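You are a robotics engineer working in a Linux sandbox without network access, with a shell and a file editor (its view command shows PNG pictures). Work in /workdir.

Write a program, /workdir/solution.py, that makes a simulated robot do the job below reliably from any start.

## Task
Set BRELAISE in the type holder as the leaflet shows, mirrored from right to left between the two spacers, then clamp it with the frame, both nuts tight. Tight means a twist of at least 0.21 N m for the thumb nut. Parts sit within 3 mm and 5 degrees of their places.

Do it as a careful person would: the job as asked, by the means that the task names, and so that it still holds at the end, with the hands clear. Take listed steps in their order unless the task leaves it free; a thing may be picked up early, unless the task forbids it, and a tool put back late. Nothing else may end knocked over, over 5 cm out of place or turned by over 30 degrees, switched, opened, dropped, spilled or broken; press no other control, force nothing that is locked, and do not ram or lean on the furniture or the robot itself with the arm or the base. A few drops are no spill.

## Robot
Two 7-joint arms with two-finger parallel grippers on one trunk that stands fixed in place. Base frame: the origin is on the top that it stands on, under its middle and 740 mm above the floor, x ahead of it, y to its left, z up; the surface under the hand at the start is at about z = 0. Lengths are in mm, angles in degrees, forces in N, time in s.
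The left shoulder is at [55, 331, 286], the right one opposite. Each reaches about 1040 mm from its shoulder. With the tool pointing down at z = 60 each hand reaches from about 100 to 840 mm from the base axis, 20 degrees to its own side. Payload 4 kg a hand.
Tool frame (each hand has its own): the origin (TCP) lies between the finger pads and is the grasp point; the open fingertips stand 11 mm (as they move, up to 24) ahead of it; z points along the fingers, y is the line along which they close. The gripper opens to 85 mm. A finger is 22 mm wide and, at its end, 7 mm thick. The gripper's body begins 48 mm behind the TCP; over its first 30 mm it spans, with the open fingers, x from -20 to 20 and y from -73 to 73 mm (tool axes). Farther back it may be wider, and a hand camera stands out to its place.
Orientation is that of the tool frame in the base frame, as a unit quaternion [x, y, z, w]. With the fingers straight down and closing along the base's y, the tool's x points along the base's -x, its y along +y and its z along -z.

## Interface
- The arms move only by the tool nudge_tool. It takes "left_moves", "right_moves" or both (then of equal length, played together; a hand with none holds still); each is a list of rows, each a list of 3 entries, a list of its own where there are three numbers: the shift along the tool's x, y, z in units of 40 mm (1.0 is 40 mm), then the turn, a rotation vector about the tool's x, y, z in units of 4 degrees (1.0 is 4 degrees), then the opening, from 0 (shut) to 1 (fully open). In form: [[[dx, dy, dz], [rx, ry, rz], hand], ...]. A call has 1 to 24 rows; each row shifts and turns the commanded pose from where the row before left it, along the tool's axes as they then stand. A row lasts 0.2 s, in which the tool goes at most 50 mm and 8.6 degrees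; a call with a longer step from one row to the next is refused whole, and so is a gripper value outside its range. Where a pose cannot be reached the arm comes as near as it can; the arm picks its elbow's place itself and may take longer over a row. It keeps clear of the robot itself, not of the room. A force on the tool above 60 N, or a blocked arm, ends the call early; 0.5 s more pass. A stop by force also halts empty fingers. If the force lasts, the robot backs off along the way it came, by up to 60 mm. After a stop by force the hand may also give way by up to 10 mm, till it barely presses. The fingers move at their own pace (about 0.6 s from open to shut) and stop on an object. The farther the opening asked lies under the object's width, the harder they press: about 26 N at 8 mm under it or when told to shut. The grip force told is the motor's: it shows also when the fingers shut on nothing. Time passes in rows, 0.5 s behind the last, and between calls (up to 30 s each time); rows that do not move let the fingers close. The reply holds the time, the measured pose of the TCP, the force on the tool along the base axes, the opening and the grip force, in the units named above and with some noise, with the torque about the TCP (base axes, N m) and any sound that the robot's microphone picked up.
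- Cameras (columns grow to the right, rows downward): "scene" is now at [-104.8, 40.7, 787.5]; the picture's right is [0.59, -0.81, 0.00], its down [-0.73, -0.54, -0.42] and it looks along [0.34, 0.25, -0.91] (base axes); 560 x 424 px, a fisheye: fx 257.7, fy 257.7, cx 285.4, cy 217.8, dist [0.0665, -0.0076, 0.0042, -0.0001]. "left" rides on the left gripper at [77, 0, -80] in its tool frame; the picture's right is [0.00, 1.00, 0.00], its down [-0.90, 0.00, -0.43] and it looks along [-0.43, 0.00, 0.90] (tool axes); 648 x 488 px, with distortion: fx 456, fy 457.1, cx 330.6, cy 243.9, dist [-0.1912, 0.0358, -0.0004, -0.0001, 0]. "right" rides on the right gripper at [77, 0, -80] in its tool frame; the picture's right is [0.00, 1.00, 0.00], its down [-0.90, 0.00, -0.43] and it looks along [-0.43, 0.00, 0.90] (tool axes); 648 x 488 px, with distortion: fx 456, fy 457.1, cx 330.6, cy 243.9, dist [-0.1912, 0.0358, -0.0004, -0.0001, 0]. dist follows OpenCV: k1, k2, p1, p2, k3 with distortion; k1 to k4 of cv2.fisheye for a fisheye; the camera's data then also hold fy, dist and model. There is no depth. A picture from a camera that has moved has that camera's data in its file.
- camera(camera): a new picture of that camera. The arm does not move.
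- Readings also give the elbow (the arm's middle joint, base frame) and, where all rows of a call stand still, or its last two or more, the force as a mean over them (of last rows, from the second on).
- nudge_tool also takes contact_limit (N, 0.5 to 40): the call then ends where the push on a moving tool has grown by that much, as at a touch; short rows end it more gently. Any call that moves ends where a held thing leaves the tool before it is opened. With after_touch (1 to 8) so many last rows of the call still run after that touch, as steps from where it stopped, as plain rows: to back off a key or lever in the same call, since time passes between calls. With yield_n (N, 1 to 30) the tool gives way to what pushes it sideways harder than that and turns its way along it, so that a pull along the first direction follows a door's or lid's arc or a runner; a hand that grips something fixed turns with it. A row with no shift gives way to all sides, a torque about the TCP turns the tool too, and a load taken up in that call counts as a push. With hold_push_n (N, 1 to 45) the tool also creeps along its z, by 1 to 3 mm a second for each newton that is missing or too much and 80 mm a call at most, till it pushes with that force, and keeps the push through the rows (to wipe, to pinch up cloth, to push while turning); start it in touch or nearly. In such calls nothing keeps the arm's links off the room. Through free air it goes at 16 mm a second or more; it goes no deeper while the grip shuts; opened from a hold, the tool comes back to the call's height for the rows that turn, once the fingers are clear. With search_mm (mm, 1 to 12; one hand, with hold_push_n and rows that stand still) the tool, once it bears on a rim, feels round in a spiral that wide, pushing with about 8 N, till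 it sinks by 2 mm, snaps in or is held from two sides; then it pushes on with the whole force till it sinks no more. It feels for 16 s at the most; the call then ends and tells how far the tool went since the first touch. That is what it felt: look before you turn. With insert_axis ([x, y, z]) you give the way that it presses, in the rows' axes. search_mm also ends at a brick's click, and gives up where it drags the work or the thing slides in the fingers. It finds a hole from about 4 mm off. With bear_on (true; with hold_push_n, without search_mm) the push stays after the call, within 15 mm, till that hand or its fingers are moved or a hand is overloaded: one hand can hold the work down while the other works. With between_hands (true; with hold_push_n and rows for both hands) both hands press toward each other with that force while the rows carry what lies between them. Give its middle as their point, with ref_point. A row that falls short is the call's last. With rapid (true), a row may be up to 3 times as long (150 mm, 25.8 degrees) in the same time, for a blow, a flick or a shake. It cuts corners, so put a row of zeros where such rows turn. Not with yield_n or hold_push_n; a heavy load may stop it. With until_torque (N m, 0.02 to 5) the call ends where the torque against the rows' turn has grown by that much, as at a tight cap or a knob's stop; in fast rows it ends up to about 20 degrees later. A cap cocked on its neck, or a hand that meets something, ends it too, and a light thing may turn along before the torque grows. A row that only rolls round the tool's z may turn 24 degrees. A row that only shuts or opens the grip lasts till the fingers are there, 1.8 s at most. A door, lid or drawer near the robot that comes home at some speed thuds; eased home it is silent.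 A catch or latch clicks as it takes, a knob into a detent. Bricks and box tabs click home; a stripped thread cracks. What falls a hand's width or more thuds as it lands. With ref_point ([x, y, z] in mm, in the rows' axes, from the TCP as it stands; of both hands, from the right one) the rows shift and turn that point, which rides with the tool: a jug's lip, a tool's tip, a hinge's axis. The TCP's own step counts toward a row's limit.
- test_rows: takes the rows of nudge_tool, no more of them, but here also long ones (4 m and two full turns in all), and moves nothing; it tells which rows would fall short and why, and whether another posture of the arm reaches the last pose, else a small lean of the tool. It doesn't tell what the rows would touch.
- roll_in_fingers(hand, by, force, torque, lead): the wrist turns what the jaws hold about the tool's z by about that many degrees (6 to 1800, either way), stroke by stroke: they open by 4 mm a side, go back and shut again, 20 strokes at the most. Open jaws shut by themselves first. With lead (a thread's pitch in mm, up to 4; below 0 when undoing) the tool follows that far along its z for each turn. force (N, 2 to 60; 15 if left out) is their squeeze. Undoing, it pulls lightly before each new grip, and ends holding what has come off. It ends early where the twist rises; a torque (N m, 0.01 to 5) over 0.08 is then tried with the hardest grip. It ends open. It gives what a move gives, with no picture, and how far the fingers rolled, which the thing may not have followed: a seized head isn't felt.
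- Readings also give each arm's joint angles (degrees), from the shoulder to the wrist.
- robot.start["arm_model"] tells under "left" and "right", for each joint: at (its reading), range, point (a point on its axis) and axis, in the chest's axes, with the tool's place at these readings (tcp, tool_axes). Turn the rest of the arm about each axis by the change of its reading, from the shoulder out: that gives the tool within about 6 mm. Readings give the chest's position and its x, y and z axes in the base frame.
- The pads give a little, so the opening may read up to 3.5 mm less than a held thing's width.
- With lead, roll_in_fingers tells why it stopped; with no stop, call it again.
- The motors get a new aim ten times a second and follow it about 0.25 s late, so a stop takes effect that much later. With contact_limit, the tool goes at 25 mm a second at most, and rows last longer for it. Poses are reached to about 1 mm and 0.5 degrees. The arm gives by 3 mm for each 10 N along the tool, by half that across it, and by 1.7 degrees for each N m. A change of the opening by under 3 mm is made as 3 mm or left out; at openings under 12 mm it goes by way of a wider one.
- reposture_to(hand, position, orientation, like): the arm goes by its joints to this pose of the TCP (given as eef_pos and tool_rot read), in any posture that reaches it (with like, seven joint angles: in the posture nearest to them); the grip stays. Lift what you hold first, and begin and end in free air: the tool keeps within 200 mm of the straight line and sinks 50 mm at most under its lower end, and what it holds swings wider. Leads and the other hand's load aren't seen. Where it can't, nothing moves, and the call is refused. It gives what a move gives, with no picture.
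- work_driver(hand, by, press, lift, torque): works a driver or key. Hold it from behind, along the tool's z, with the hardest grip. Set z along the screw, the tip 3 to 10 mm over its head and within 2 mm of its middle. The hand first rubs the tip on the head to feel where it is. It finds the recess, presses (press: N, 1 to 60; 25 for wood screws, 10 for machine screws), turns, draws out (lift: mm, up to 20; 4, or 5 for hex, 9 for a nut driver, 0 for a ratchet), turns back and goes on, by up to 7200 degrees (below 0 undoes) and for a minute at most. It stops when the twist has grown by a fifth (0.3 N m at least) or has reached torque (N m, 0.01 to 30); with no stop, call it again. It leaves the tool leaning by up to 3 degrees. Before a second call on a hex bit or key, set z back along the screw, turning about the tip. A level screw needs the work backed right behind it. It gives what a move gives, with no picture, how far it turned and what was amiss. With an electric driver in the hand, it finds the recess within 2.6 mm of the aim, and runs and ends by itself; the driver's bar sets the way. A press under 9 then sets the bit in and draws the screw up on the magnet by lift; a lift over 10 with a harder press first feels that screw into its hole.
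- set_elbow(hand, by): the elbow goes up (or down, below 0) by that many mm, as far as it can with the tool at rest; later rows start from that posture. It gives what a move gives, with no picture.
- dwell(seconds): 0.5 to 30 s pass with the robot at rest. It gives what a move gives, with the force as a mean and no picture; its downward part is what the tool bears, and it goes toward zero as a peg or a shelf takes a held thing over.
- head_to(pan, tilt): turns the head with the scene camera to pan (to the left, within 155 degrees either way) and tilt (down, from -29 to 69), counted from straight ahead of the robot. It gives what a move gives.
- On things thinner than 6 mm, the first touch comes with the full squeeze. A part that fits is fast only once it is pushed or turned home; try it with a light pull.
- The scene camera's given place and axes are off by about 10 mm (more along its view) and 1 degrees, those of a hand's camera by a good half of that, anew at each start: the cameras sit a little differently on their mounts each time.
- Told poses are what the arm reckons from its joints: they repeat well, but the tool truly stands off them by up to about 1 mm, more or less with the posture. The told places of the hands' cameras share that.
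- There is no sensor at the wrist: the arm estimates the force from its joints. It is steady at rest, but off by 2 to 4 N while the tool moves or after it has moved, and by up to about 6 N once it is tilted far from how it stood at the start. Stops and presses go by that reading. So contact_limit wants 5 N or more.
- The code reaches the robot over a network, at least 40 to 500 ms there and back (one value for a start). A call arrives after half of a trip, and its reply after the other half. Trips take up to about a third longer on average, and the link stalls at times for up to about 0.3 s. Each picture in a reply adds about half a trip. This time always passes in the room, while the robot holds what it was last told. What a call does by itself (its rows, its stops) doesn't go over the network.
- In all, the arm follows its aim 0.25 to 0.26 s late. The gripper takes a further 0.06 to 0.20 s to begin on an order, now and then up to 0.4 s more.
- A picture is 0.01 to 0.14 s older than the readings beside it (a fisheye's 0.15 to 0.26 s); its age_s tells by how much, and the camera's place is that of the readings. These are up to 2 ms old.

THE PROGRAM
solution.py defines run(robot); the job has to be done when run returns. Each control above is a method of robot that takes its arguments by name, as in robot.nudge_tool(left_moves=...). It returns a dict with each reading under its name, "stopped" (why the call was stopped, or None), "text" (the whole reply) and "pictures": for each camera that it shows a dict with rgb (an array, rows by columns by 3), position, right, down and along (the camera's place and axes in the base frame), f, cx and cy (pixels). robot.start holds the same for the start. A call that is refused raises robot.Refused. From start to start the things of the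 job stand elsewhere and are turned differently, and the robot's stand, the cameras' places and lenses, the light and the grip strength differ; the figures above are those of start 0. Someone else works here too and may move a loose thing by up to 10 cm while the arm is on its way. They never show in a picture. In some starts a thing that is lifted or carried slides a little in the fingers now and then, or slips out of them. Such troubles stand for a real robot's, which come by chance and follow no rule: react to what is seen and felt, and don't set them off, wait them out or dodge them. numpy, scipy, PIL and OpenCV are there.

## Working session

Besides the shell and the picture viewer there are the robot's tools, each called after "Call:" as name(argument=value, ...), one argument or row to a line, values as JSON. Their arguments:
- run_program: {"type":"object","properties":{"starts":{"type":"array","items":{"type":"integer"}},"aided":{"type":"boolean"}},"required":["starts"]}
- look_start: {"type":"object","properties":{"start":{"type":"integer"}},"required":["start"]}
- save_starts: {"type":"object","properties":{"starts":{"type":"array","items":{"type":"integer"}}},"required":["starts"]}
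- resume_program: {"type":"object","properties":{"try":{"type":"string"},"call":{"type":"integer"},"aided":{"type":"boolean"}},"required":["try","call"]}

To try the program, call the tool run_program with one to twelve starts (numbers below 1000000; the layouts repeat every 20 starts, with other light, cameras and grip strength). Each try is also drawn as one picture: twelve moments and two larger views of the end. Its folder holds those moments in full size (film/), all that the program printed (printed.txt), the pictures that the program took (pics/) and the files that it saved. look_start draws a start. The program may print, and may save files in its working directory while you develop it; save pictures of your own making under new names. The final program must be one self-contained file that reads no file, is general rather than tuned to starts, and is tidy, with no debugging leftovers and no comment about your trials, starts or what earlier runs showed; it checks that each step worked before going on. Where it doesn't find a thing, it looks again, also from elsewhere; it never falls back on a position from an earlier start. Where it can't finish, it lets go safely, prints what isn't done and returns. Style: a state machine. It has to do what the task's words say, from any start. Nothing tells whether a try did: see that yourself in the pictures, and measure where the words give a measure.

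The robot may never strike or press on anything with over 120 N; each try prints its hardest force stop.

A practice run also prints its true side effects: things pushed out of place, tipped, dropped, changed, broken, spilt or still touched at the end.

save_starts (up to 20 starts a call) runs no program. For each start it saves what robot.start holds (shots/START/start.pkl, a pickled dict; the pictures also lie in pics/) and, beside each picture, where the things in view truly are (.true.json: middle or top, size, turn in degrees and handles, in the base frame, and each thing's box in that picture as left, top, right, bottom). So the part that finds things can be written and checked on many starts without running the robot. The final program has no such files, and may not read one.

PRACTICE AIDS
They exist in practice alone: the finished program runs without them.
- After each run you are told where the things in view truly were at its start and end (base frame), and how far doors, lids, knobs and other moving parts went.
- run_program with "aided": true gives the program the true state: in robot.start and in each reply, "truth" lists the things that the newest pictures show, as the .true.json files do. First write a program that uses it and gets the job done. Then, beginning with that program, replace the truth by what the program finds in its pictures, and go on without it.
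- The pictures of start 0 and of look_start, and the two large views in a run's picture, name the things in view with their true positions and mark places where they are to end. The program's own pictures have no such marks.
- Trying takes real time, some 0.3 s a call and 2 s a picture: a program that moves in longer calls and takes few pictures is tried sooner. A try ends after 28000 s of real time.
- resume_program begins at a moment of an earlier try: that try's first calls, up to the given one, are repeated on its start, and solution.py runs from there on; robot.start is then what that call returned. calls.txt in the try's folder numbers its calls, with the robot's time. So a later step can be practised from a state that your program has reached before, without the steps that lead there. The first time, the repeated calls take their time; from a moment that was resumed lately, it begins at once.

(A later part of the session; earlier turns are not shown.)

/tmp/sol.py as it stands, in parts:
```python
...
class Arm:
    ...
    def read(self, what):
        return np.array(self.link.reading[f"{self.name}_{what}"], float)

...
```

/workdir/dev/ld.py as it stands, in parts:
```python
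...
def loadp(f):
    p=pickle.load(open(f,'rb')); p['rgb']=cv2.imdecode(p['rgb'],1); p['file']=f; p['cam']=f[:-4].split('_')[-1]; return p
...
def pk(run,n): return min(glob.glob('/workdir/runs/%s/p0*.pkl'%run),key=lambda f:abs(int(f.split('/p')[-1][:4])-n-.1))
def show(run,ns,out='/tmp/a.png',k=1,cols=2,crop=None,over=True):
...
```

```bash
cd /workdir/dev; cat p7_plan.py; cat ld.py ed.py dbg.py dbg2.py sm.sh lg.sh resume.sh
```

```text
# ---------------------------------------------------------------------------------------------
# Planning: how to take a part, and where to put it
# ---------------------------------------------------------------------------------------------

HOVER = 55.0            # the hand looks from this far back before it takes a part
CARRY_HEIGHT = 56.0     # of a carried part's underside
STEEPEST_TILT = 63
ROLL_SWEEP = 150        # the hand turns a nut in strokes of about this many degrees
PAD_OUTLINE = np.array([(side * (5.95 + 5.05 * np.sin(a)), 0, 5.05 * np.cos(a) - 5.05)
                        for side in (-1, 1) for a in np.linspace(0, np.pi / 2, 6)]
                       + [(side * 11, 0, -back) for side in (-1, 1) for back in range(7, 37)])


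@dataclass(frozen=True, eq=False)
class Grasp:
    tool: np.ndarray    # the tool's pose on the part
    width: float
    cost: float


@dataclass
class Move:
    arm: Arm
    part: Thing
    grasp: Grasp
    opening: float
    mounts: bool        # the part goes straight to its place on the holder
    cost: float

    def tool(self):
        return self.part.pose @ self.grasp.tool


def tip_grasp(tip, width, cost):
    """A grasp from the pose of the point between the fingertips."""
    return Grasp(tip @ shift(z=-fingertip(width)), width, cost)


def tilt_of(tools):
    return np.degrees(np.arccos(np.clip(-tools[..., 2, 2], -1, 1)))


@lru_cache(None)
def mounting_grasps(shape):
    """Grasps with which a part can be put in its place on the holder."""
    if shape is NUT:
        return [tip_grasp(flat(0, 0, 6.5, 0) @ DOWN, 2 * NUT_RADIUS, 0)]
    grasps = []
    for side, tilt in product((0, 180), (0, -8, 8, -16, 16, -24, 24, -32, 32)):
        lean = turn(Z, side) @ turn(Y, tilt) @ DOWN
        pad = apply(lean, PAD_OUTLINE)
        if shape is FRAME:
            for offset, depth in product((20, 32, 44), (4, 1, -1.3)):
                tip = turn(Z, side) @ shift(-offset, 0, -depth - pad[:, 2].min()) @ turn(Y, tilt) @ DOWN
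                grasps.append(tip_grasp(tip, 50, 0.4 * offset + 3 * (4 - depth)))
        elif abs(tilt) < 25:
            rise = SHOULDER + 2.2 - pad[:, 2].min()
            flush = shape.width / 2 - 1.2 - pad[pad[:, 2] + rise < FACE + 2, 0].max()
            grasps.append(tip_grasp(shift(flush, 0, rise) @ lean, HEAD, 2 * abs(tilt)))
    return grasps


def pads_clear(held):
    """Whether a block that is held like this goes to its place without the pads touching rim or neighbour."""
    pad = apply(inv(held.pose) @ shift(z=fingertip(HEAD)), PAD_OUTLINE)
    beside = pad[pad[:, 2] < FACE + 1]
    return len(beside) > 0 and beside[:, 2].min() > SHOULDER + 0.6 and beside[:, 0].max() < held.shape.width / 2 + 0.8


@lru_cache(None)
def relay_grasps(shape):
    """Grasps with which a part can be lifted, however it lies."""
    if shape is NUT:
        return [tip_grasp(flat(0, 0, 8, spin) @ turn(Y, tilt) @ DOWN @ shift(z=depth), 2 * NUT_RADIUS, 12 - 2 * depth)
                for spin, tilt, depth in product(range(0, 360, 15), range(-50, 51, 10), (5, 2, 0))]
    if shape is FRAME:
        return [tip_grasp(turn(Z, side) @ shift(offset, 0, 3) @ turn(Y, tilt) @ DOWN @ shift(z=depth), 50,
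                          0.3 * abs(offset) + 12 - 4 * depth)
                for side, offset, tilt, depth in product((0, 180), range(-45, 46, 15), range(-40, 41, 10), (1.8, 0, -1.5))]
    grasps = []
    cells = np.array(list(product(np.arange(-15.5, 16), [0], np.arange(-15.5, 16))))
    for across in (np.eye(4), turn(Z, 90), turn(X, 90)):
        axes = shift(*shape.middle) @ across
        low, high = np.full(len(cells), np.inf), np.full(len(cells), -np.inf)
        for box in shape.boxes:
            corners = apply(inv(axes), corners_of([box]))
            inside = ((cells > corners.min(0)) & (cells < corners.max(0)))[:, ::2].all(1)
            low[inside] = np.minimum(low[inside], corners[:, 1].min())
            high[inside] = np.maximum(high[inside], corners[:, 1].max())
        face, low, high = cells[high > low], low[high > low], high[high > low]
        for angle, offset, depth in product(range(0, 360, 9), (0, -3.5, 3.5, -7, 7), np.arange(-5, 10, 2)):
            tip = turn(Y, angle) @ shift(offset, 0, depth)
            x, _, z = apply(inv(tip), face).T
            outside = np.hypot(np.maximum(np.abs(x) - 5.95, 0), np.maximum(z + 5.05, 0)) - 5.05
            if not (outside < 0).any():
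                continue
            least, most = low[outside < 1.5].min(), high[outside < 1.5].max()
            area = min(((outside < 0) & (low == least)).sum(), ((outside < 0) & (high == most)).sum())
            if area >= 45:
                tip = axes @ shift(y=(least + most) / 2) @ tip
                grasps += [tip_grasp(tip @ turn(Z, side), most - least, 2200 / area + abs(offset)) for side in (0, 180)]
    return grasps


def alike_poses(shape):
    """The turns under which a part looks the same, as far as they give different grasps."""
    return turn(Z, np.arange(0, 360, max(shape.period, 15)))


def load_spheres(shape, in_hand, margin=3.0):
    points = np.vstack([shape.corners, shape.edges[::3, :3]])
    return np.c_[apply(in_hand, points), np.tile([0.0, margin], (len(points), 1))]


def raised(tool, part):
    """The tool, lifted so that a part that it holds at this pose is at the height for carrying."""
    return shift(z=max(CARRY_HEIGHT - part.corners()[:, 2].min(), 22)) @ tool


def strain(angles):
    """A cost for postures near the ends of the joints' ranges."""
    near = np.maximum(np.abs(angles) - (JOINT_LIMITS - [20, 15, 20, 8, 30, 12, 25]), 0).sum(-1)
    return near + np.maximum(STRAIGHTEST_ELBOW + 12 - angles[..., 3], 0) + np.maximum(25 - np.abs(angles[..., 5]), 0)


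class Planner:
    """Chooses arm, grasp and place from what the bench knows."""

    def __init__(self, bench, arms):
        self.bench, self.arms = bench, arms
        self.failed = []    # (arm, tool pose) of tries that went wrong

    @staticmethod
    def strokes(tools):
        """At the part, backed off along the fingers, and lifted."""
        return np.stack([tools, tools @ shift(z=-HOVER), shift(z=HOVER) @ tools], -3)

    def effort(self, arm, tools):
        """A cost for working at these poses; infinite where the arm can't."""
        fits, angles = arm.reaches(self.strokes(tools))
        cost = 0.6 * tilt_of(tools) + strain(angles)
        for other, tool in self.failed:
            if other is arm:
                near = norm(tools[..., :3, 3] - tool[:3, 3], axis=-1) < 15
                cost = cost + 40 * (near & (norm(tools[..., :3, :3] - tool[:3, :3], axis=(-1, -2)) < 0.4))
        level = np.abs(tools[..., 2, 1]) < 0.42
        return np.where(fits & level & (tilt_of(tools) <= STEEPEST_TILT), cost, np.inf)

    def clearance(self, arm, tool, width, opening, boxes):
        """The least room of the open hand on its way to a pose, and of the closed hand there."""
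        stroke = np.array([tool @ shift(z=-back) for back in (0, 5, 12, 22, 36, HOVER)] + [shift(z=HOVER) @ tool])
        angles = arm.inverse(stroke, arm.inverse(tool)[0])[0]
        room = arm.room(angles[:1], boxes, width - 2)
        return min(room, arm.room(angles, boxes, opening)) if room > 0 else room

    def opening_for(self, arm, tool, width, boxes, narrow):
        for spare in (6, 4) if narrow else (13, 9):
            if self.clearance(arm, tool, width, width + spare, boxes) > (0.05 if narrow else 0.7):
                return width + spare
        return None

    def mounting_effort(self, arm, grasp, place):
        """A cost for mounting a part held like this; infinite if it can't be done."""
        boxes = self.bench.boxes(but=[self.bench.holder], extra=[Thing(HOLDER, self.bench.holder.pose)])
        if place.shape is NUT:
            return self.rolling(arm, place.pose, grasp, boxes)[0]
        tool = place.pose @ grasp.tool
        cost = self.effort(arm, tool)
        if np.isfinite(cost) and self.clearance(arm, shift(-0.5 * place.pose[0, 0], -0.5 * place.pose[1, 0]) @ tool,
                                                grasp.width + 1, grasp.width + 8, boxes) > 0:
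            return cost
        return np.inf

    def rolling(self, arm, stud, grasp, boxes):
        """The cost of turning a nut with this arm, and the hand's best pose at the start of a stroke."""
        tools = stud @ turn(Z, range(0, 360, 15)) @ grasp.tool
        cost = self.effort(arm, tools)
        angles = arm.inverse(tools)[0]
        free = np.array([np.isfinite(c) and arm.room(a, boxes, grasp.width + 9) > 0 for c, a in zip(cost, angles)])
        swept = np.all([np.roll(free, k) for k in range(ROLL_SWEEP // 15 + 1)], 0)
        cost = np.where(swept, cost + 0.2 * np.abs(angles[:, 6] + ROLL_SWEEP / 2), np.inf)
        return cost.min(), tools[cost.argmin()]

    def roller(self, nut, busy):
        """The arm that best turns a nut on its stud, and its pose at the start of a stroke."""
        boxes = Boxes([box for thing in self.bench.things() for box in thing.boxes()
                       if thing.shape is not NUT])
        options = [(*self.rolling(arm, nut.pose, mounting_grasps(NUT)[0], boxes), arm) for arm in self.arms]
        cost, tool, arm = min(options, key=lambda option: option[0] + 60 * (option[2] is not busy))
        if not np.isfinite(cost):
            raise Trouble("no hand can turn the nut")
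        return arm, tool

    def mountings(self, place):
        """(cost, arm, grasp) for each way in which the part can be mounted."""
        ways = [(self.mounting_effort(arm, grasp, place) + grasp.cost, arm, grasp)
                for arm in self.arms for grasp in mounting_grasps(place.shape)]
        return [way for way in ways if np.isfinite(way[0])]

    def direct(self, part, ways, busy):
        """Options (cost, arm, grasp, pose of the part) that take it straight to its place, the best first."""
        options, poses = [], part.pose @ alike_poses(part.shape)
        for cost, arm, grasp in ways if part.upright() else ():
            efforts = self.effort(arm, poses @ grasp.tool) + cost + 30 * (arm is not busy)
            options += [(effort, arm, grasp, where) for effort, where in zip(efforts, poses) if np.isfinite(effort)]
        return sorted(options, key=first_of)

    def best_move(self, parts, place, busy):
        """The next move toward filling a place with one of these parts; with no place, toward clearing them away."""
        ways = self.mountings(place) if place else []
        if place and not ways:
            raise Trouble(f"no hand can bring the {name_of(place.shape)} to its place")
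        moves = [move for part in parts if (move := self.move(part, ways if place and part.shape is place.shape else [], busy))]
        if not moves:
            raise Trouble(f"no hand can take the {name_of(parts[0].shape)} where it lies")
        return min(moves, key=lambda move: move.cost)

    def move(self, part, ways, busy):
        """The next move for a part: to its place if one grasp will do, else to a clear spot."""
        boxes = self.bench.boxes(but=[part])
        direct = self.direct(part, ways, busy)
        relays = None
        for narrow in (False, True):
            for cost, arm, grasp, where in direct:
                opening = self.opening_for(arm, where @ grasp.tool, grasp.width, boxes, narrow)
                if opening:
                    return Move(arm, Thing(part.shape, where), grasp, opening, True, cost + 200 * narrow)
            relays = relays or [(rest, self.relays(part, rest, busy)[:600]) for rest in self.rests(part)]
            for rest, options in relays:
                for cost, arm, grasp in options:
                    opening = self.opening_for(arm, part.pose @ grasp.tool, grasp.width, boxes, narrow)
                    if opening and self.stage(arm, part, grasp, ways, [rest]):
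                        return Move(arm, part, grasp, opening, False, cost + 100 + 200 * narrow)
        return None

    @staticmethod
    def rests(part):
        """The ways to set a part down, the most useful first."""
        if part.upright() or part.shape is FRAME:
            return [np.eye(4)]
        sides = [turn(Y, 90), turn(Y, -90)]
        same = min(sides + [turn(X, END_LEAN), turn(X, -END_LEAN), turn(X, 180)],
                   key=lambda rest: norm(rest[2, :3] - part.pose[2, :3]))
        return [np.eye(4)] + sides * int(part.pose[2, 2] < -0.7) + [same]

    @staticmethod
    def above_table(tools):
        """Whether the hand can work at these poses, with its body and its camera clear of the table."""
        spheres = hand_spheres(50.0)
        spheres = spheres[spheres[:, 2] < -15]
        lowest = (apply(tools, spheres[:, :3])[..., 2] - spheres[:, 3] - spheres[:, 4]).min(-1)
        return (lowest > 3) & (tilt_of(tools) <= STEEPEST_TILT)

    def lands(self, shape, rest, tools):
        """Whether a part that is held like this can be set down in this way."""
        tools = shape.lying(rest) @ tools
        return self.above_table(tools) & (np.abs(tools[..., 2, 1]) < 0.2)

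    def relays(self, part, rest, busy):
        grasps = relay_grasps(part.shape)
        tools, own = np.array([grasp.tool for grasp in grasps]), np.array([grasp.cost for grasp in grasps])
        tips = tools @ np.array([shift(z=fingertip(grasp.width)) for grasp in grasps])
        landed = part.shape.lying(rest) @ tips
        lowest = np.minimum(*(apply(where, PAD_OUTLINE[:12])[..., 2].min(-1) for where in (landed, part.pose @ tips)))
        usable = np.flatnonzero(self.lands(part.shape, rest, tools) & self.above_table(part.pose @ tools) & (lowest > 1.1))
        options = []
        for arm in self.arms if len(usable) else ():
            cost = self.effort(arm, part.pose @ tools[usable]) + own[usable] + 0.3 * tilt_of(landed[usable])
            cost += 30 * (arm is not busy) + 6 * np.maximum(3 - lowest[usable], 0)
            options += [(c, arm, grasps[k]) for c, k in zip(cost, usable) if np.isfinite(c)]
        return sorted(options, key=first_of)

    def stage(self, arm, part, grasp, ways, rests):
        """Where to set down a part that is held with this grasp, or None."""
        boxes = self.bench.boxes(but=[part])
        spots = self.bench.spots(75, [part.middle(), self.bench.holder.middle()], [part])[:14]
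        here = arm.inverse(part.pose @ grasp.tool)[0]
        for rest in rests:
            if not (spots and self.lands(part.shape, rest, grasp.tool)):
                continue
            goals = np.array([flat(x, y, 0, yaw) for x, y, _ in spots for yaw in range(0, 360, 15)]) @ part.shape.lying(rest)
            tools = goals @ grasp.tool
            cost = self.effort(arm, tools) + 0.08 * np.abs(arm.inverse(tools)[0] - here).sum(1)
            cost += 1.5 * np.repeat(np.arange(len(spots)), 24)
            if rest[2, 2] > 0.9 and ways:
                onward = [self.effort(other, goals[:, None] @ alike_poses(part.shape) @ way.tool).min(1) + extra
                          for extra, other, way in sorted(ways, key=first_of)[:6]]
                cost += np.minimum(np.min(onward, 0), 150)
            for k in np.argsort(cost)[:12]:
                body = apply(goals[k], load_spheres(part.shape, np.eye(4))[:, :3])
                if (np.isfinite(cost[k]) and boxes.distance(body).min() > 25
                        and self.clearance(arm, tools[k], grasp.width, grasp.width + 12, boxes) > 0):
                    return Thing(part.shape, goals[k])
        return None
"""offline loader for dbg pickles"""
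import sys, glob, pickle, os
import numpy as np, cv2
_src=''.join(open('/workdir/dev/'+f).read()+'\n' for f in os.environ.get('PARTS','p0_head.py p1_geom.py p2_arm.py p3_cam.py p4_things.py p5_see.py p6_bench.py p7_plan.py').split())
exec(compile(_src,'parts','exec'))
np.set_printoptions(suppress=True,linewidth=200,precision=2)
def rundir(s):
    for pre in ('008','009','010'):
        d='/workdir/runs/%s_start%d'%(pre,s)
        if os.path.isdir(d): return d
def loadp(f):
    p=pickle.load(open(f,'rb')); p['rgb']=cv2.imdecode(p['rgb'],1); p['file']=f; p['cam']=f[:-4].split('_')[-1]; return p
def pics(d):
    if isinstance(d,int): d=rundir(d)
    return [loadp(f) for f in sorted(glob.glob(d+'/p[0-9]*.pkl'))]
def truth(ps,s=None):
    out=[]
    L=[t for p in ps for t in (p.get('truth') or [])]
    if s is not None: L+=[t for f in glob.glob('/workdir/shots/%d/pics/*.true.json'%s) for t in _tj(f)]
    for t in L:
        if not any(o['name']==t['name'] and norm(np.array(o['centre'])-t['centre'])<6 for o in out): out.append(t)
    return out
def _tj(f):
    import json
    j=json.load(open(f)); return j if isinstance(j,list) else j.get('things',[])
def mkview(p,ps=None):
    if p['cam']=='scene': return View(p,told_pose(p))
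    h=p['cam']; told,mount,cal=(ps[-1] if ps else p)['extra'][h]
    c=HandCamera.__new__(HandCamera); c.told,c.mount,c.calibrated=told,mount,cal
    first=[q for q in (ps or [p]) if q['cam']==h][:2]; c.white=table_colour(first[0]['rgb'][60:300,160:480].reshape(-1,3))
    if not cal and ps:
        c.calibrate([(q,q['reading'][h+'_gripper_width']) for q in first]); ps[-1]['extra'][h]=(told,c.mount,c.calibrated)
    r=p['reading']; T=pose(Rotation.from_quat(r[h+'_tool_rot']).as_matrix(),r[h+'_eef_pos'])
    return c.view(p,T,r[h+'_gripper_width'])
def save(f,im): cv2.imwrite(f,np.ascontiguousarray(im[...,::-1]) if im.ndim==3 else im)
def tile(ims,cols):
    h=max(i.shape[0] for i in ims); w=max(i.shape[1] for i in ims); rows=-(-len(ims)//cols)
    o=np.zeros((rows*h,cols*w,3),np.uint8)
    for k,i in enumerate(ims):
        if i.ndim==2: i=np.dstack([i]*3)
        o[k//cols*h:k//cols*h+i.shape[0],k%cols*w:k%cols*w+i.shape[1]]=i
    return o

def draw(v,things,im=None,col=(0,255,0),k=1):
    im=cv2.resize(v.rgb,None,fx=k,fy=k,interpolation=cv2.INTER_CUBIC) if im is None else im
    for t in things:
        for x,y in (v.project(apply(t.pose,seen_edges(v,t.shape,t.pose)[:,:3]))+.5)*k-.5: cv2.circle(im,(int(round(x)),int(round(y))),0 if k<2 else 1,col,-1)
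    return im

class FakeLink:
    def __init__(s,reading): s.reading=reading
_ST={}
def arms_at(p,s):
    if s not in _ST: _ST[s]=pickle.load(open('/workdir/shots/%d/start.pkl'%(s%20),'rb'))
    link=FakeLink(_ST[s]); A={h:Arm(link,h) for h in ('left','right')}; A['left'].other=A['right']; A['right'].other=A['left']; link.reading=p['reading']
    for a in A.values(): a.aim=a.pose()
    return A

def shape_of(n,w):
    for s in [*LETTERS.values(),SPACER,*UNREAD,HOLDER,FRAME,NUT,LEAFLET,TYPE_TRAY,CLAMP_TRAY,CLOTH_TRAY]:
        if s.name==n and (w is None or s.width==w): return s
def th(t): return Thing(shape_of(t[0],t[1]),t[2],t[3])
def state(f,s=None):
    """(picture, view, bench, held, arms) as they were just before picture f was taken in"""
    p=loadp(f) if isinstance(f,str) else f; e=p['extra']; h=p['cam']; s=int(p['file'].split('_start')[1].split('/')[0].split('_')[0]) if s is None else s
    A=arms_at(p,s)
    for n,a in A.items(): a.camera.told,a.camera.mount,a.camera.calibrated,a.camera.white=e['cams'][n]
    a=A[h]; v=a.camera.view(p,a.pose(),a.width()); v.hide_capsules(a.body()+a.other.capsules())
    B=e['bench']; b=Bench(B['table'],[th(t) for t in B['large']]); b.large={t.shape:t for t in map(th,B['large'])}; b.rough={shape_of(k,None):m for k,m in B['rough'].items()}
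    b.loose=[th(t) for t in B['loose']]; b.mounted=[th(t) for t in B['mounted']]; b.row_proved=B.get('proved',len(b.mounted)>=10)
    return p,v,b,e['held'] and th(e['held']),A
def pk(run,n): return min(glob.glob('/workdir/runs/%s/p0*.pkl'%run),key=lambda f:abs(int(f.split('/p')[-1][:4])-n-.1))
def show(run,ns,out='/tmp/a.png',k=1,cols=2,crop=None,over=True):
    ims=[]
    if os.path.exists(out): os.remove(out)
    for n in ns:
        p,v,b,held,A=state(pk(run,n)); im=draw(v,[],k=k)
        if over:
            im=draw(v,b.large.values(),im,(255,0,255),k); im=draw(v,b.loose+b.on_holder(),im,k=k)
            if held: im=draw(v,[Thing(held.shape,v.tool@held.pose)],im,(255,0,0),k)
        if crop: im=im[crop[1]*k:crop[3]*k,crop[0]*k:crop[2]*k].copy()
        cv2.putText(im,str(n),(3,14),0,.5,(255,255,0),1); ims.append(im)
    save(out,tile(ims,cols))
def sub(f,a,b,n=1):
    s=open('/workdir/dev/'+f).read(); assert s.count(a)>=1,(f,a); assert n==0 or s.count(a)==1,('many',f,a); open('/workdir/dev/'+f,'w').write(s.replace(a,b))
def cut(f,a,b,new=''):
    """replace from the start of a up to (not including) b"""
    s=open('/workdir/dev/'+f).read(); i=s.index(a); j=s.index(b,i+1) if b else len(s); open('/workdir/dev/'+f,'w').write(s[:i]+new+s[j:])
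import pickle as _pk, time as _tm
_LOG=open('log.txt','w'); _T0=_tm.time()
np.set_printoptions(suppress=True,linewidth=200,precision=2)
def P(*a): print('%4d'%(_tm.time()-_T0),*a,file=_LOG,flush=True)
_call=Link.call
_N=[0]
def _dcall(self,control,**k):
    _N[0]+=1
    try: r=_call(self,control,**k)
    except Exception as e:
        P('#%d'%_N[0],control,'REFUSED',e); raise
    if control=='camera':
        p=dict(r['pictures'][k['camera']]); p['truth']=r.get('truth'); p['reading']={a:b for a,b in self.reading.items() if a not in ('pictures','text','truth','arm_model')}
        p['rgb']=cv2.imencode('.png',np.ascontiguousarray(p['rgb']))[1]
        p['extra']=_EXTRA()
        _pk.dump(p,open('p%04d_%s.pkl'%(_N[0],k['camera']),'wb')); P('#%d'%_N[0],'camera',k['camera'])
    elif 'clock' in r:
        h=k.get('hand') or ('left' if 'left_moves' in k else 'right')
        ex=[l for l in r['text'].split('\n') if not l.startswith(('stops so far','left_','right_','chest','head','clock','right joints','left joints'))]
        P('#%d'%_N[0],'t%.0f'%r['clock'],control.split('_')[0],h[0],len(k.get(h+'_moves',[])),{a:b for a,b in k.items() if a not in ('hand','position','orientation','like',h+'_moves')} or '',r[h+'_eef_pos'],'F',r[h+'_ft_force'],'w',r[h+'_gripper_width'],'J',[int(v) for v in r[h+'_joint angles']],('STOP '+str(r['stopped'])) if r['stopped'] else '',ex or '')
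    return r
Link.call=_dcall
def _EXTRA(): return None

_JOB=[None]
_init=Job.__init__
def _i(self,robot):
    _init(self,robot); _JOB[0]=self
Job.__init__=_i
def _snap():
    j=_JOB[0]; b=j.bench
    th=lambda t:(t.shape.name,t.shape.width,t.pose,t.doubt)
    return dict(cams={a.name:(a.camera.told,a.camera.mount,a.camera.calibrated,a.camera.white) for a in j.hands.arms},
        held=j.hands.held and th(j.hands.held),
        bench=b and dict(table=b.table,large=[th(t) for t in b.large.values()],loose=[th(t) for t in b.loose],mounted=[th(t) for t in b.mounted],proved=b.row_proved,rough={k.name:v for k,v in b.rough.items()}))
_EXTRA=_snap
def _wrap(name):
    f=getattr(Job,name)
    def g(self):
        P('==',name.upper(),'step',self.step,'@%d'%_N[0]); _save(self,name)
        try: r=f(self)
        except Exception as e:
            P('!!',type(e).__name__,e)
            if not isinstance(e,Trouble):
                import traceback; P(traceback.format_exc())
            raise
        if r is State.APPROACH:
            m=self.move; P('   move',m.arm.name,m.part.shape.name,m.part.middle(),'yaw %.0f'%yaw_of(m.part.pose),'mounts',m.mounts,'tilt %.0f open %.0f cost %.0f'%(tilt_of(m.tool()),m.opening,m.cost))
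        return r
    setattr(Job,name,g)
for _s in State:
    if hasattr(Job,_s.name.lower()): _wrap(_s.name.lower())
_obs=Hands.observe
def _o(self,*a,**k):
    h0=self.held; H0=self.bench.holder.pose; v=_obs(self,*a,**k)
    d=untwist(inv(H0)@self.bench.holder.pose)
    P('   holder',self.bench.holder.pose[:2,3],'%.2f'%yaw_of(self.bench.holder.pose),'d',d[[0,1,5]],'LOST'*bool(self.bench.holder.doubt),'loose',''.join(t.shape.name[0] if t.upright() else '('+t.shape.name[0]+')' for t in self.bench.loose),
      *(('held d',untwist(inv(shift(*apply(h0.pose,[h0.shape.middle])[0]))@self.held.pose@inv(h0.pose)@shift(*apply(h0.pose,[h0.shape.middle])[0]))) if h0 and self.held else ()))
    return v
Hands.observe=_o
_miss=Hands.miss
def _m(self,w):
    r=_miss(self,w); P('   miss',r,'aim-pose',self.arm.aim[:3,3]-self.arm.pose()[:3,3]); return r
Hands.miss=_m
_sm=Bench.see_mounted
def _s2(self,v,i):
    r=_sm(self,v,i); P('   mounted',self.mounted[i].shape.name,np.round(untwist(inv(place_of(i).pose)@self.mounted[i].pose),1) if r else 'NO'); return r
Bench.see_mounted=_s2
_cal=HandCamera.calibrate
def _c(self,shots):
    r=_cal(self,shots); P('   calib',r,untwist(inv(self.told)@self.mount),self.white); return r
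HandCamera.calibrate=_c
import io as _io, base64 as _b64, zlib as _zl
_SH={(s.name,s.width):s for s in [*LETTERS.values(),SPACER,*UNREAD,HOLDER,FRAME,NUT,LEAFLET,TYPE_TRAY,CLAMP_TRAY,CLOTH_TRAY]}
class _Pk(_pk.Pickler):
    def persistent_id(s,o):
        j=_JOB[0]
        if o is j.robot: return ('robot',)
        if o is j.hands.link: return ('link',)
        if isinstance(o,Shape): return ('shape',o.name,o.width)
        if isinstance(o,State): return ('state',o.name)
        if isinstance(o,type) and globals().get(o.__name__) is o and o.__module__==Job.__module__: return ('cls',o.__name__)
def _save(job,name):
    with open('s%04d_%s.st'%(_N[0],name),'wb') as f: _Pk(f).dump(job)
def _load(robot,data):
    link=Link(robot)
    class U(_pk.Unpickler):
        def persistent_load(s,k): return {'robot':lambda:robot,'link':lambda:link,'shape':lambda:_SH[k[1:]],'state':lambda:State[k[1]],'cls':lambda:globals()[k[1]]}[k[0]]()
    j=U(_io.BytesIO(_zl.decompress(_b64.b64decode(data)))).load(); _JOB[0]=j; return j
#!/bin/bash
# sm.sh RUN  -> one line a step
grep -E "==|!!|move |mounted|Traceback" /workdir/runs/$1/log.txt | sed -E 's/^ *[0-9]+ //; s/  +/ /g' | awk '/== (CHOOSE|APPROACH|GRASP)/{next} /^==/{printf "%s%s ", substr($2,1,9), $5; next} /move/{printf "\n[%s %s %s %s %s] ", substr($2,1,1),$3,$4 $5 "," $6,($0~/mounts True/?"M":"relay"),"t" $(NF-4) "c" $NF; next} /mounted/{printf "{%s} ", substr($0,10,44); next} {printf "%s ", $0}' | sed 's/Trouble //g' | cut -c1-${2:-330}; echo
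#!/bin/bash
# lg.sh RUN FROM TO  -> compact log between call numbers
awk -v a=$2 -v b=$3 '{ if (match($0,/#[0-9]+/)) n=substr($0,RSTART+1,RLENGTH-1)+0; if (n>=a && n<=b) print }' /workdir/runs/$1/log.txt | sed -E 's/^ *[0-9]+ //; s/ J \[[^]]*\]//; s/  +/ /g' | grep -v '^#[0-9]* camera' | cut -c1-${4:-190}
#!/bin/bash
# resume.sh RUN CALL STATE [extra.py]  -> solution.py that goes on from that snapshot
cd /workdir/dev
python - "$1" "$2" "$3" > /tmp/res.py <<'P'
import sys,base64,zlib
run,n,st=sys.argv[1:4]
d=base64.b64encode(zlib.compress(open('/workdir/runs/%s/s%04d_%s.st'%(run,int(n),st),'rb').read())).decode()
print('''
def run(robot):
    _N[0]=%s; j=_load(robot,%r); j.link=j.hands.link
    if '_exp' in globals(): return _exp(j)
    j.run(State.%s)
'''%(n,d,st.upper()))
P
[ "$4" != "" ] && cat $4 >> /tmp/res.py
./build.sh dbg /tmp/res.py
```

```bash
cd /workdir/dev; cat p2_arm.py; ls ../runs | tr '\n' ' '
```

```text
# ---------------------------------------------------------------------------------------------
# The arms: shape, reach and motion
# ---------------------------------------------------------------------------------------------

FULL_OPENING = 85.0
JOINT_LIMITS = np.array([160, 120, 175, 141.5, 150, 112, 158])
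STRAIGHTEST_ELBOW = 24
BODY_MARGIN = 12.5
MAST = [((0, 0, 0), (0, 0, 12), 45), ((-25, 0, 85), (35, 0, 85), 28), ((0, 0, 100), (-160, 0, 750), 28)]


class Trouble(Exception):
    """A step did not work out as planned."""


def fingertip(opening):
    """How far the fingertips stand ahead of the TCP; the fingers swing on a four-bar linkage."""
    return np.sqrt(57.15 ** 2 - (opening / 2 - 6) ** 2) - 32.45


@lru_cache(256)
def hand_spheres(opening):
    """The hand as spheres (x, y, z, radius, margin) in the tool frame."""
    tip, half = fingertip(opening), opening / 2
    finger = [(x, half + 3.2, tip - back, 3.3, 0) for x in (-7.7, -2.6, 2.6, 7.7) for back in (8, 14, 22, 33)]
    finger += [(x, half + 3.2, tip - 3.3, 3.3, 0) for x in (-6.4, 0, 6.4)]
    finger += [(x, half + y, tip - back, 1, 0) for x in (-10, 10) for y in (1, 5.5) for back in (4.5, 9, 15)]
    finger += [(x, half + 8.5, tip - back, 5.5, 0) for x in (-2.5, 2.5) for back in (11, 19, 28)]
    finger += [(x, half + 7, tip - 44, 9, 1) for x in (-11, 11)]
    finger += [(x, half + 23, tip - 48, 10, 1) for x in (-5, 5)]
    finger += [(0, 50 + 0.15 * opening, back, 13, 1) for back in (-48, -68, -88)] + [(0, 20, -62, 22, 1)]
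    finger = np.array(finger)
    body = [(0, 0, -105, 40, 0), (0, 0, -140, 41, 0), (-36, -13, -87, 18, 0), (-36, 13, -87, 18, 0), (81, 0, -89, 22, 4)]
    body += [(54, y, -148, 19, 1) for y in (-30, 0, 30)]
    return np.vstack([finger, finger * [1, -1, 1, 1, 1], body])


class Arm:
    """One arm. Plans keep the elbow straight above the line from shoulder to wrist."""

    def __init__(self, link, name):
        self.link, self.name = link, name
        start = link.reading
        model = start["arm_model"][name]
        point = np.array(model["point"] + [model["tcp"]]) + start["chest position"]
        axis = np.array(model["axis"])
        self.shoulder = np.array([*point[0, :2], point[1, 2]])
        links = [(point[end] - point[end - 2]) @ axis[end - 1] for end in (3, 5, 7)]
        self.upper, self.fore, self.hand = np.abs(links)
        self.sign = np.ones(7)
        self.sign[::2] = np.sign([axis[0, 2], *links])
        self.side = np.sign(self.shoulder[1])
        self.aim = self.pose()
        self.opening = FULL_OPENING
        self.camera = HandCamera(start["pictures"][name], self.aim)
        self.load = None
        self.parking = shift(*self.shoulder[:2]) @ turn(Z, 80 * self.side) @ flat(380, 0, 300, 180) @ DOWN
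        self.parked = False
        self.other = None

    def read(self, what):
        return np.array(self.link.reading[f"{self.name}_{what}"], float)

    def pose(self):
        return pose(Rotation.from_quat(self.read("tool_rot")).as_matrix(), self.read("eef_pos"))

    def angles(self):
        return self.read("joint angles") * self.sign

    def width(self):
        return float(self.read("gripper_width"))

    def forward(self, angles):
        """Elbow, wrist and tool pose at these joint angles."""
        a = np.moveaxis(angles, -1, 0)
        elbow = shift(*self.shoulder) @ turn(Z, a[0]) @ turn(Y, a[1]) @ shift(z=self.upper)
        wrist = elbow @ turn(Z, a[2]) @ turn(Y, a[3]) @ shift(z=self.fore)
        tool = wrist @ turn(Z, a[4]) @ turn(Y, a[5]) @ turn(Z, a[6] + 180) @ shift(z=self.hand)
        return elbow[..., :3, 3], wrist[..., :3, 3], tool

    def inverse(self, tools, like=None):
        """Joint angles for tool poses, and whether they lie well within the joints' ranges."""
        tools = np.asarray(tools)
        reach = tools[..., :3, 3] - self.hand * tools[..., :3, 2] - self.shoulder
        bend = np.arccos(np.clip(((reach ** 2).sum(-1) - self.upper ** 2 - self.fore ** 2)
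                                 / (2 * self.upper * self.fore), -1, 1))
        lean = (np.arctan2(norm(reach[..., :2], axis=-1), reach[..., 2])
                - np.arctan2(self.fore * np.sin(bend), self.upper + self.fore * np.cos(bend)))
        a1, a2, a4 = np.degrees([np.arctan2(reach[..., 1], reach[..., 0]), lean, bend])
        rest = turn(Y, -a2 - a4) @ turn(Z, -a1) @ tools @ turn(Z, 180)
        a5, a6, a7 = np.degrees([np.arctan2(rest[..., 1, 2], rest[..., 0, 2]),
                                 np.arccos(np.clip(rest[..., 2, 2], -1, 1)),
                                 np.arctan2(rest[..., 2, 1], -rest[..., 2, 0])])
        plain = np.stack([a1, a2, 0 * a1, a4, a5, a6, a7], -1)
        flipped = np.stack([a1, a2, 0 * a1, a4, wrap(a5 + 180), -a6, wrap(a7 + 180)], -1)
        if like is None:
            flip = np.abs(a5) > 90
        else:
            flip = np.abs(flipped - like).sum(-1) < np.abs(plain - like).sum(-1)
        angles = np.where(flip[..., None], flipped, plain)
        fits = (np.abs(angles) <= JOINT_LIMITS).all(-1) & (a4 > STRAIGHTEST_ELBOW)
        return angles, fits & (norm(reach[..., :2], axis=-1) > 110)

    def reaches(self, stroke):
        """Whether the arm can follow strokes (..., poses, 4, 4) in one posture; also the first angles."""
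        first, _ = self.inverse(stroke[..., 0, :, :])
        angles, fits = self.inverse(stroke, first[..., None, :])
        smooth = np.abs(angles - first[..., None, :]).max((-1, -2)) < 50
        return fits.all(-1) & smooth & (np.abs(angles[..., 5]).min(-1) > 10), first

    def capsules(self, parked=False):
        """The arm as it now stands, or as it stands when parked, as capsules (from, to, radius)."""
        angles = self.inverse(self.parking)[0] if parked else self.angles()
        elbow, wrist, tool = self.forward(angles)
        housing = apply(shift(*self.shoulder) @ turn(Z, angles[0]), [(0, -15, 0), (0, 15, 0)])
        across = apply(tool, [(0, -45, -50), (0, 45, -50), (-20, 0, -110), (60, 0, -110), (0, 0, -60)])
        return [(*housing, 47), (self.shoulder, elbow, 50), (elbow, wrist, 48), (wrist, across[4], 46),
                (across[0], across[1], 32), (across[2], across[3], 50), (across[4], tool[:3, 3], 45)]

    @cached_property
    def parked_capsules(self):
        return self.capsules(parked=True)[:3]

    def body(self):
        columns = [(arm.shoulder * [1, 1, 0], arm.shoulder, 46) for arm in (self, self.other)]
        return columns + [(np.array(a, float), np.array(b, float), radius) for a, b, radius in MAST]

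    def room(self, angles, boxes, opening, load=None, now=False):
        """The least room that arm, hand and load have; the other arm is taken as parked unless `now`."""
        elbow, wrist, tool = self.forward(np.atleast_2d(angles))
        spheres = hand_spheres(round(opening, 1))
        count = len(spheres)
        if load is not None:
            spheres = np.vstack([spheres, load])
        hand = apply(tool, spheres[:, :3])
        links = [apply(tool, [(0, 0, -self.hand * k) for k in (0.6, 0.73, 0.86, 1)])]
        links += [(wrist + (elbow - wrist) * k)[:, None] for k in np.linspace(0.15, 1, 7)]
        points = np.concatenate([hand] + links, 1)
        radius = np.r_[spheres[:, 3], [44] * 3, [47] * 8]
        margin = np.r_[spheres[:, 4], [10] * 11]
        free = np.minimum(boxes.distance(points.reshape(-1, 3)).reshape(points.shape[:2]), points[..., 2])
        least = (free - radius - margin).min()
        for a, b, size in self.body() + (self.other.capsules() if now else self.other.parked_capsules):
            least = min(least, (to_segment(points, a, b) - radius).min() - size - BODY_MARGIN)
        own = to_segment(hand[:, :count], self.shoulder, elbow[:, None]) - radius[:count]
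        return min(least, own.min() - 48 - BODY_MARGIN)

    def rows(self, poses):
        rows, last = [], self.aim
        for tool in poses:
            step = untwist(inv(last) @ tool)
            rows.append([(step[:3] / 40).tolist(), (step[3:] / 4).tolist(), self.opening / FULL_OPENING])
            last = tool
        return rows

    def follow(self, poses, **options):
        """Go through these poses, one a row. Returns why the arm stopped early, or None."""
        for first in range(0, len(poses), 24):
            part = poses[first:first + 24]
            reply = self.link.call("nudge_tool", **{f"{self.name}_moves": self.rows(part)}, **options)
            why = reply["stopped"] or ("out of reach" if "out of reach" in reply["text"] else None)
            self.aim = self.pose() if why else part[-1]
            if why:
                return why
        return None

    def line(self, tool, step=25.0, rest=0, **options):
        """Go straight to a pose, at most `step` mm a row, and stand still for `rest` rows."""
        distance, angle = gap(self.aim, tool)
        count = max(1, int(np.ceil(max(distance / step, angle / 8))))
        return self.follow(between(self.aim, tool, count) + [tool] * rest, **options)

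    def move(self, tool, step=25.0):
        """Go straight to a pose, where nothing should be in the way."""
        if max(gap(self.aim, tool)) > 0.05:
            self.expect(self.line(tool, step))
            self.expect(norm(self.lag()) > 4.5 and "something is in its way")

    def lag(self):
        """How far the hand stands off its aim; it gives way to what it presses on."""
        return self.pose()[:3, 3] - self.aim[:3, 3]

    def expect(self, why):
        if why:
            raise Trouble(f"the {self.name} hand was stopped: {why}")

    def grip(self, opening, rest=1):
        self.opening = float(np.clip(opening, 0, FULL_OPENING))
        return self.follow([self.aim] * rest)

    def path(self, corners):
        """Joint angles along a way by the joints, eased at both ends, a row's worth apart."""
        legs = []
        for a, b in zip(corners, corners[1:]):
            fine = a + (b - a) * np.linspace(0, 1, 25)[:, None]
            tools = self.forward(fine)[2]
            distance, angle = np.max([gap(p, q) for p, q in zip(tools, tools[1:])], 0) * 24
            count = int(np.ceil(max(distance / 46, angle / 8, np.abs(b - a).max() / 10, 1)))
            speed = np.r_[0.5, np.ones(count), 0.4, 0.15]
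            legs.append(a + (b - a) * (np.cumsum(speed) / speed.sum())[:, None])
        return legs

    def route(self, goal, boxes):
        """Corners, in joint angles, of a clear way from here to the goal."""
        here = self.inverse(self.aim, self.angles())[0]
        ends = self.forward(np.array([here, goal]))[2]
        opening = max(self.opening, self.width())
        slack = min(0.0, self.room(np.array([here, goal]), boxes, opening, self.load, now=True))

        def clear(a, b):
            span = max(np.abs(b - a)[:4].max() / 1.5, np.abs(b - a)[4:].max() / 4)
            fine = a + (b - a) * np.linspace(0, 1, int(span) + 3)[:, None]
            return self.room(fine, boxes, opening, self.load, now=True) >= slack - 0.5

        if clear(here, goal):
            return [here, goal]
        for rise in (35, 80, 150, 240):
            (up, over), fits = self.inverse(shift(z=rise) @ ends, np.array([here, goal]))
            for corners in ([here, (up + over) / 2, goal], [here, up, goal], [here, over, goal],
                            [here, up, over, goal]):
                if fits.all() and all(clear(a, b) for a, b in zip(corners, corners[1:])):
                    return corners
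        chance = np.random.default_rng(0)
        for spread in np.linspace(0.3, 1.5, 150):
            by = here + (goal - here) * chance.random(7) + spread * chance.normal(0, [25, 15, 0, 20, 20, 20, 50])
            by[1] -= 10 * spread
            if (np.abs(by) < JOINT_LIMITS).all() and clear(here, by) and clear(by, goal):
                return [here, by, goal]
        raise Trouble(f"no clear way for the {self.name} hand")

    def reposture(self, angles):
        tool = self.forward(angles)[2]
        try:
            reply = self.link.call("reposture_to", hand=self.name, position=tool[:3, 3].tolist(),
                                   orientation=Rotation.from_matrix(tool[:3, :3]).as_quat().tolist(),
                                   like=(angles * self.sign).tolist())
        except self.link.robot.Refused:
            return "out of reach"
        self.aim = self.pose() if reply["stopped"] else tool
        return reply["stopped"]

    def travel(self, tool, boxes):
        """Go to a pose on a clear way, and end in the planned posture."""
        goal, _ = self.inverse(tool)
        corners = self.route(goal, boxes)
        if np.abs(self.angles() - corners[0]).max() > 30:
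            self.reposture(corners[0])
        why, legs = None, self.path(corners)
        way = np.vstack(legs)
        if np.abs(way[:, 5]).min() > 14 and np.abs(way[:, 6]).max() < 165:
            why = self.follow(list(self.forward(way)[2]) + [tool])
        else:
            for leg in legs:
                parts = int(np.ceil(np.abs(leg[-1] - leg[0])[:6].max() / 60)) or 1
                for part in np.array_split(leg, parts):
                    why = why or self.reposture(part[-1])
        if why in (None, "out of reach") and (why or np.abs(self.angles() - goal).max() > 22):
            why = self.reposture(goal) and why
        self.expect(why)


class Link:
    """The calls to the robot, with the newest readings."""

    def __init__(self, robot):
        self.robot, self.reading = robot, robot.start

    def call(self, control, **arguments):
        reply = getattr(self.robot, control)(**arguments)
        if "clock" in reply:
            self.reading = reply
        return reply

    def picture(self, camera):
        return self.call("camera", camera=camera)["pictures"][camera]


002_start1 003_start0 004_start0 005_start3 006_start3 007_start3 008_start0 008_start4 009_start1 009_start10 009_start2 009_start3 009_start5 009_start6 009_start7 009_start8 009_start9 010_start11 010_start12 010_start13 010_start14 010_start15 010_start16 010_start17 010_start18 010_start19 012_start3 013_start3 014_start3 015_start13 015_start15 015_start3 015_start5 016_start0 016_start13 016_start15 016_start17 016_start4 016_start5 016_start8 016_start9 
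```

```bash
cd /workdir/dev; grep -n "missed the letter L" ../runs/016_start0/log.txt | head -2; n=$(grep -n "missed the letter L" ../runs/016_start0/log.txt | head -1 | cut -d: -f1); sed -n "$((n-16)),$((n+3))p" ../runs/016_start0/log.txt | sed -E 's/^ *[0-9]+ //; s/  +/ /g' | cut -c1-220; echo; ./sm.sh 016_start8 200 | tail -8
```

```text
377: 604 !! Trouble the fingers missed the letter L
393: 619 !! Trouble the fingers missed the letter L
#221 t471 nudge r 24 [382.3, -807.7, 382.9] F [2.0, 0.7, -0.7] w 85.1 J [-45, 21, 16, 70, -7, 68, 18] 
#222 t474 nudge r 11 [126.8, -704.1, 299.7] F [1.3, 0.6, -1.5] w 85.1 J [-56, 11, 28, 96, -5, 73, 6] 
#223 t477 reposture r 0 [125.6, -704.2, 300.4] F [-0.1, 0.3, -1.5] w 85.1 J [-77, 10, 3, 95, 0, 73, 0] 
#224 t480 nudge l 8 [110.2, 575.9, 230.9] F [-0.6, -0.5, 0.7] w 85.1 J [-76, -2, 2, 124, 0, 58, 18] 
#225 camera left
 holder [186.04 230.84] -93.85 d [0. 0. 0.] loose ATIPSLEn
== CHOOSE step 4 @225
 move left L [ 1.09 401.26 11.5 ] yaw 126 mounts False tilt 36 open 37 cost 161
== APPROACH step 4 @225
#226 t486 nudge l 14 [-24.8, 437.4, 78.6] F [-1.6, -0.2, -0.5] w 36.4 J [-110, 35, 21, 131, -10, 51, 16] 
#227 camera left
 holder [186.04 230.84] -93.85 d [0. 0. 0.] loose ATIPSLEn
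== GRASP step 4 @227
#228 t488 nudge l 2 [-16.6, 425.4, 59.9] F [1.0, 0.1, -0.4] w 36.4 J [-111, 38, 20, 134, -12, 46, 18] 
#229 t490 nudge l 7 {'contact_limit': 10} [-5.7, 410.1, 34.0] F [-0.7, -1.1, 0.3] w 36.4 J [-113, 42, 18, 137, -14, 38, 20] 
#230 t491 nudge l 1 [-5.8, 410.2, 34.2] F [-0.7, -0.7, 1.0] w 29.2 J [-113, 42, 18, 137, -14, 38, 20] 
!! Trouble the fingers missed the letter L
== RECOVER step 4 @230
#231 t492 nudge l 3 [-5.8, 410.2, 34.2] F [-0.9, -0.9, 1.1] w 29.2 J [-113, 42, 18, 137, -14, 38, 20] 
#232 t494 nudge l 3 [-5.8, 410.2, 34.2] F [-0.5, -0.7, 0.5] w 38.3 J [-113, 42, 18, 137, -14, 38, 20] 

[l frame [191.39,-391.75 M t8c25] 
[l frame [192.38,-366.58 M t8c19] 
[l frame [192.27,-392.08 M t8c25] 
[l frame [192.12,-366.56 M t8c19] 
[l frame [192.03,-390.72 M t8c25] 
[l frame [192.04,-366.26 M t8c19] 
[l frame [192.21,-390.88 M t8c25] FINISH@557 
```

```bash
cd /workdir/dev; ./lg.sh 016_start8 549 557 170 | head -24; python - <<'E'
from ld import *
show('016_start8',[554,557])
p=loadp(pk('016_start8',557)); print([(t['name'],t['centre'],t['yaw']) for t in p['truth'] if 'frame' in t['name']])
E
```

```text
 holder [208.56 -83.58] 91.66 d [0. 0. 0.] loose fnnPTE
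== CHOOSE step 10 @549
 move left frame [ 192.27 -392.08 18.9 ] yaw 90 mounts True tilt 8 open 63 cost 25
== APPROACH step 10 @549
#550 t1417 nudge l 6 [192.4, -402.1, 87.9] F [0.0, 1.6, 0.8] w 62.6 
 holder [208.56 -83.58] 91.66 d [0. 0. 0.] loose fnnPTE
== CHOOSE step 10 @551
 move left frame [ 192.12 -366.56 18.9 ] yaw 90 mounts True tilt 8 open 63 cost 19
== APPROACH step 10 @551
#552 t1422 nudge l 6 [192.3, -376.4, 88.2] F [-0.2, 0.9, 1.2] w 62.6 
 holder [208.56 -83.58] 91.66 d [0. 0. 0.] loose fnnPTE
== CHOOSE step 10 @553
 move left frame [ 192.03 -390.72 18.9 ] yaw 90 mounts True tilt 8 open 63 cost 25
== APPROACH step 10 @553
#554 t1428 nudge l 6 [192.1, -400.3, 88.2] F [1.2, 2.0, 0.0] w 62.6 
 holder [208.56 -83.58] 91.66 d [0. 0. 0.] loose fnnPTE
== CHOOSE step 10 @555
 move left frame [ 192.04 -366.26 18.89] yaw 90 mounts True tilt 8 open 63 cost 19
== APPROACH step 10 @555
#556 t1433 nudge l 6 [192.5, -376.3, 88.0] F [0.5, 1.6, 1.5] w 62.6 
 holder [208.56 -83.58] 91.66 d [0. 0. 0.] loose fnnPTE
== CHOOSE step 10 @557
 move left frame [ 192.21 -390.88 18.89] yaw 90 mounts True tilt 8 open 63 cost 25
== FINISH step 10 @557
[('clamp frame', [192.0, -367.0, 19.0], -90.0)]
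```

View /tmp/a.png

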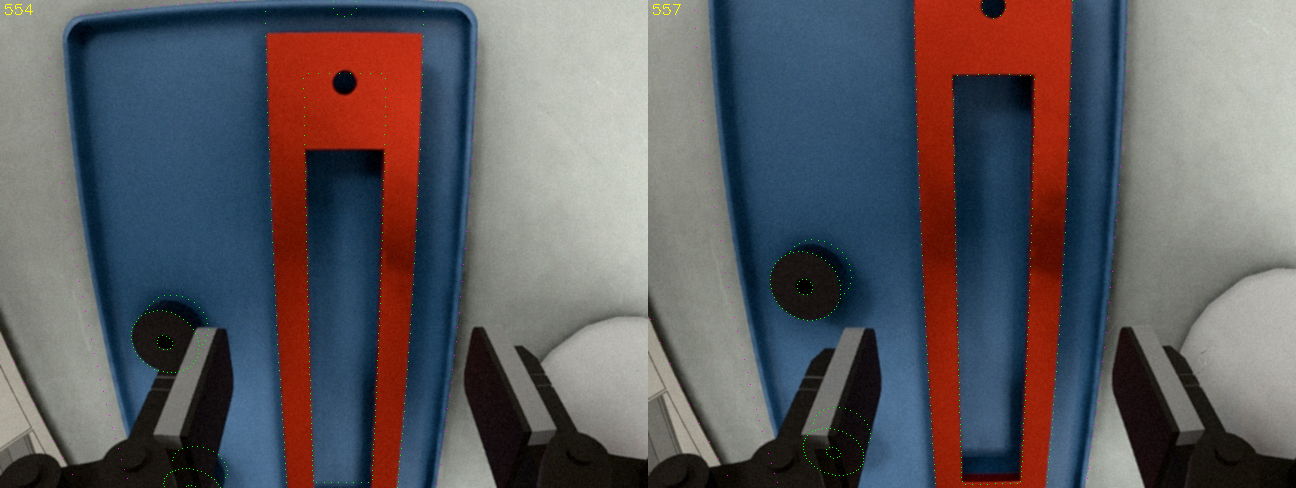

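```bash
cd /workdir/dev; ./sm.sh 016_start9 260 | head -6; python - <<'E'
from ld import *
import re
L=open('../runs/016_start9/log.txt').read()
ns=[int(m) for m in re.findall(r'== CHECK step \d+ @(\d+)',L)]
print(ns)
show('016_start9',[ns[0]+1,ns[0]-6],over=False)
E
```

```text
SURVEY@0 SEARCH@20 
[l spacer [219.4370.09,12.94] relay t36c167] SEARCH@24 SEARCH@26 SEARCH@28 
[l spacer [220.70.44,13.99] M t0c8] SET_BLOCK@36 !! the spacer has slid in the fingers RECOVER@41 SET_DOWN@46 
[l spacer [380.71-40.35,9.95] M t0c0] SET_BLOCK@60 !! the spacer has slid in the fingers RECOVER@64 SET_DOWN@67 
[l spacer [379.86-41.26,10. M t0c0] SET_BLOCK@80 !! the spacer has slid in the fingers RECOVER@85 SET_DOWN@90 
[l spacer [415.54-81.9,9.99] M t0c0] SET_BLOCK@106 CHECK@117 {spacer NO} {spacer [ 0.3 -0.7 -0. -0. 0. 1.5]} 
[117]
```

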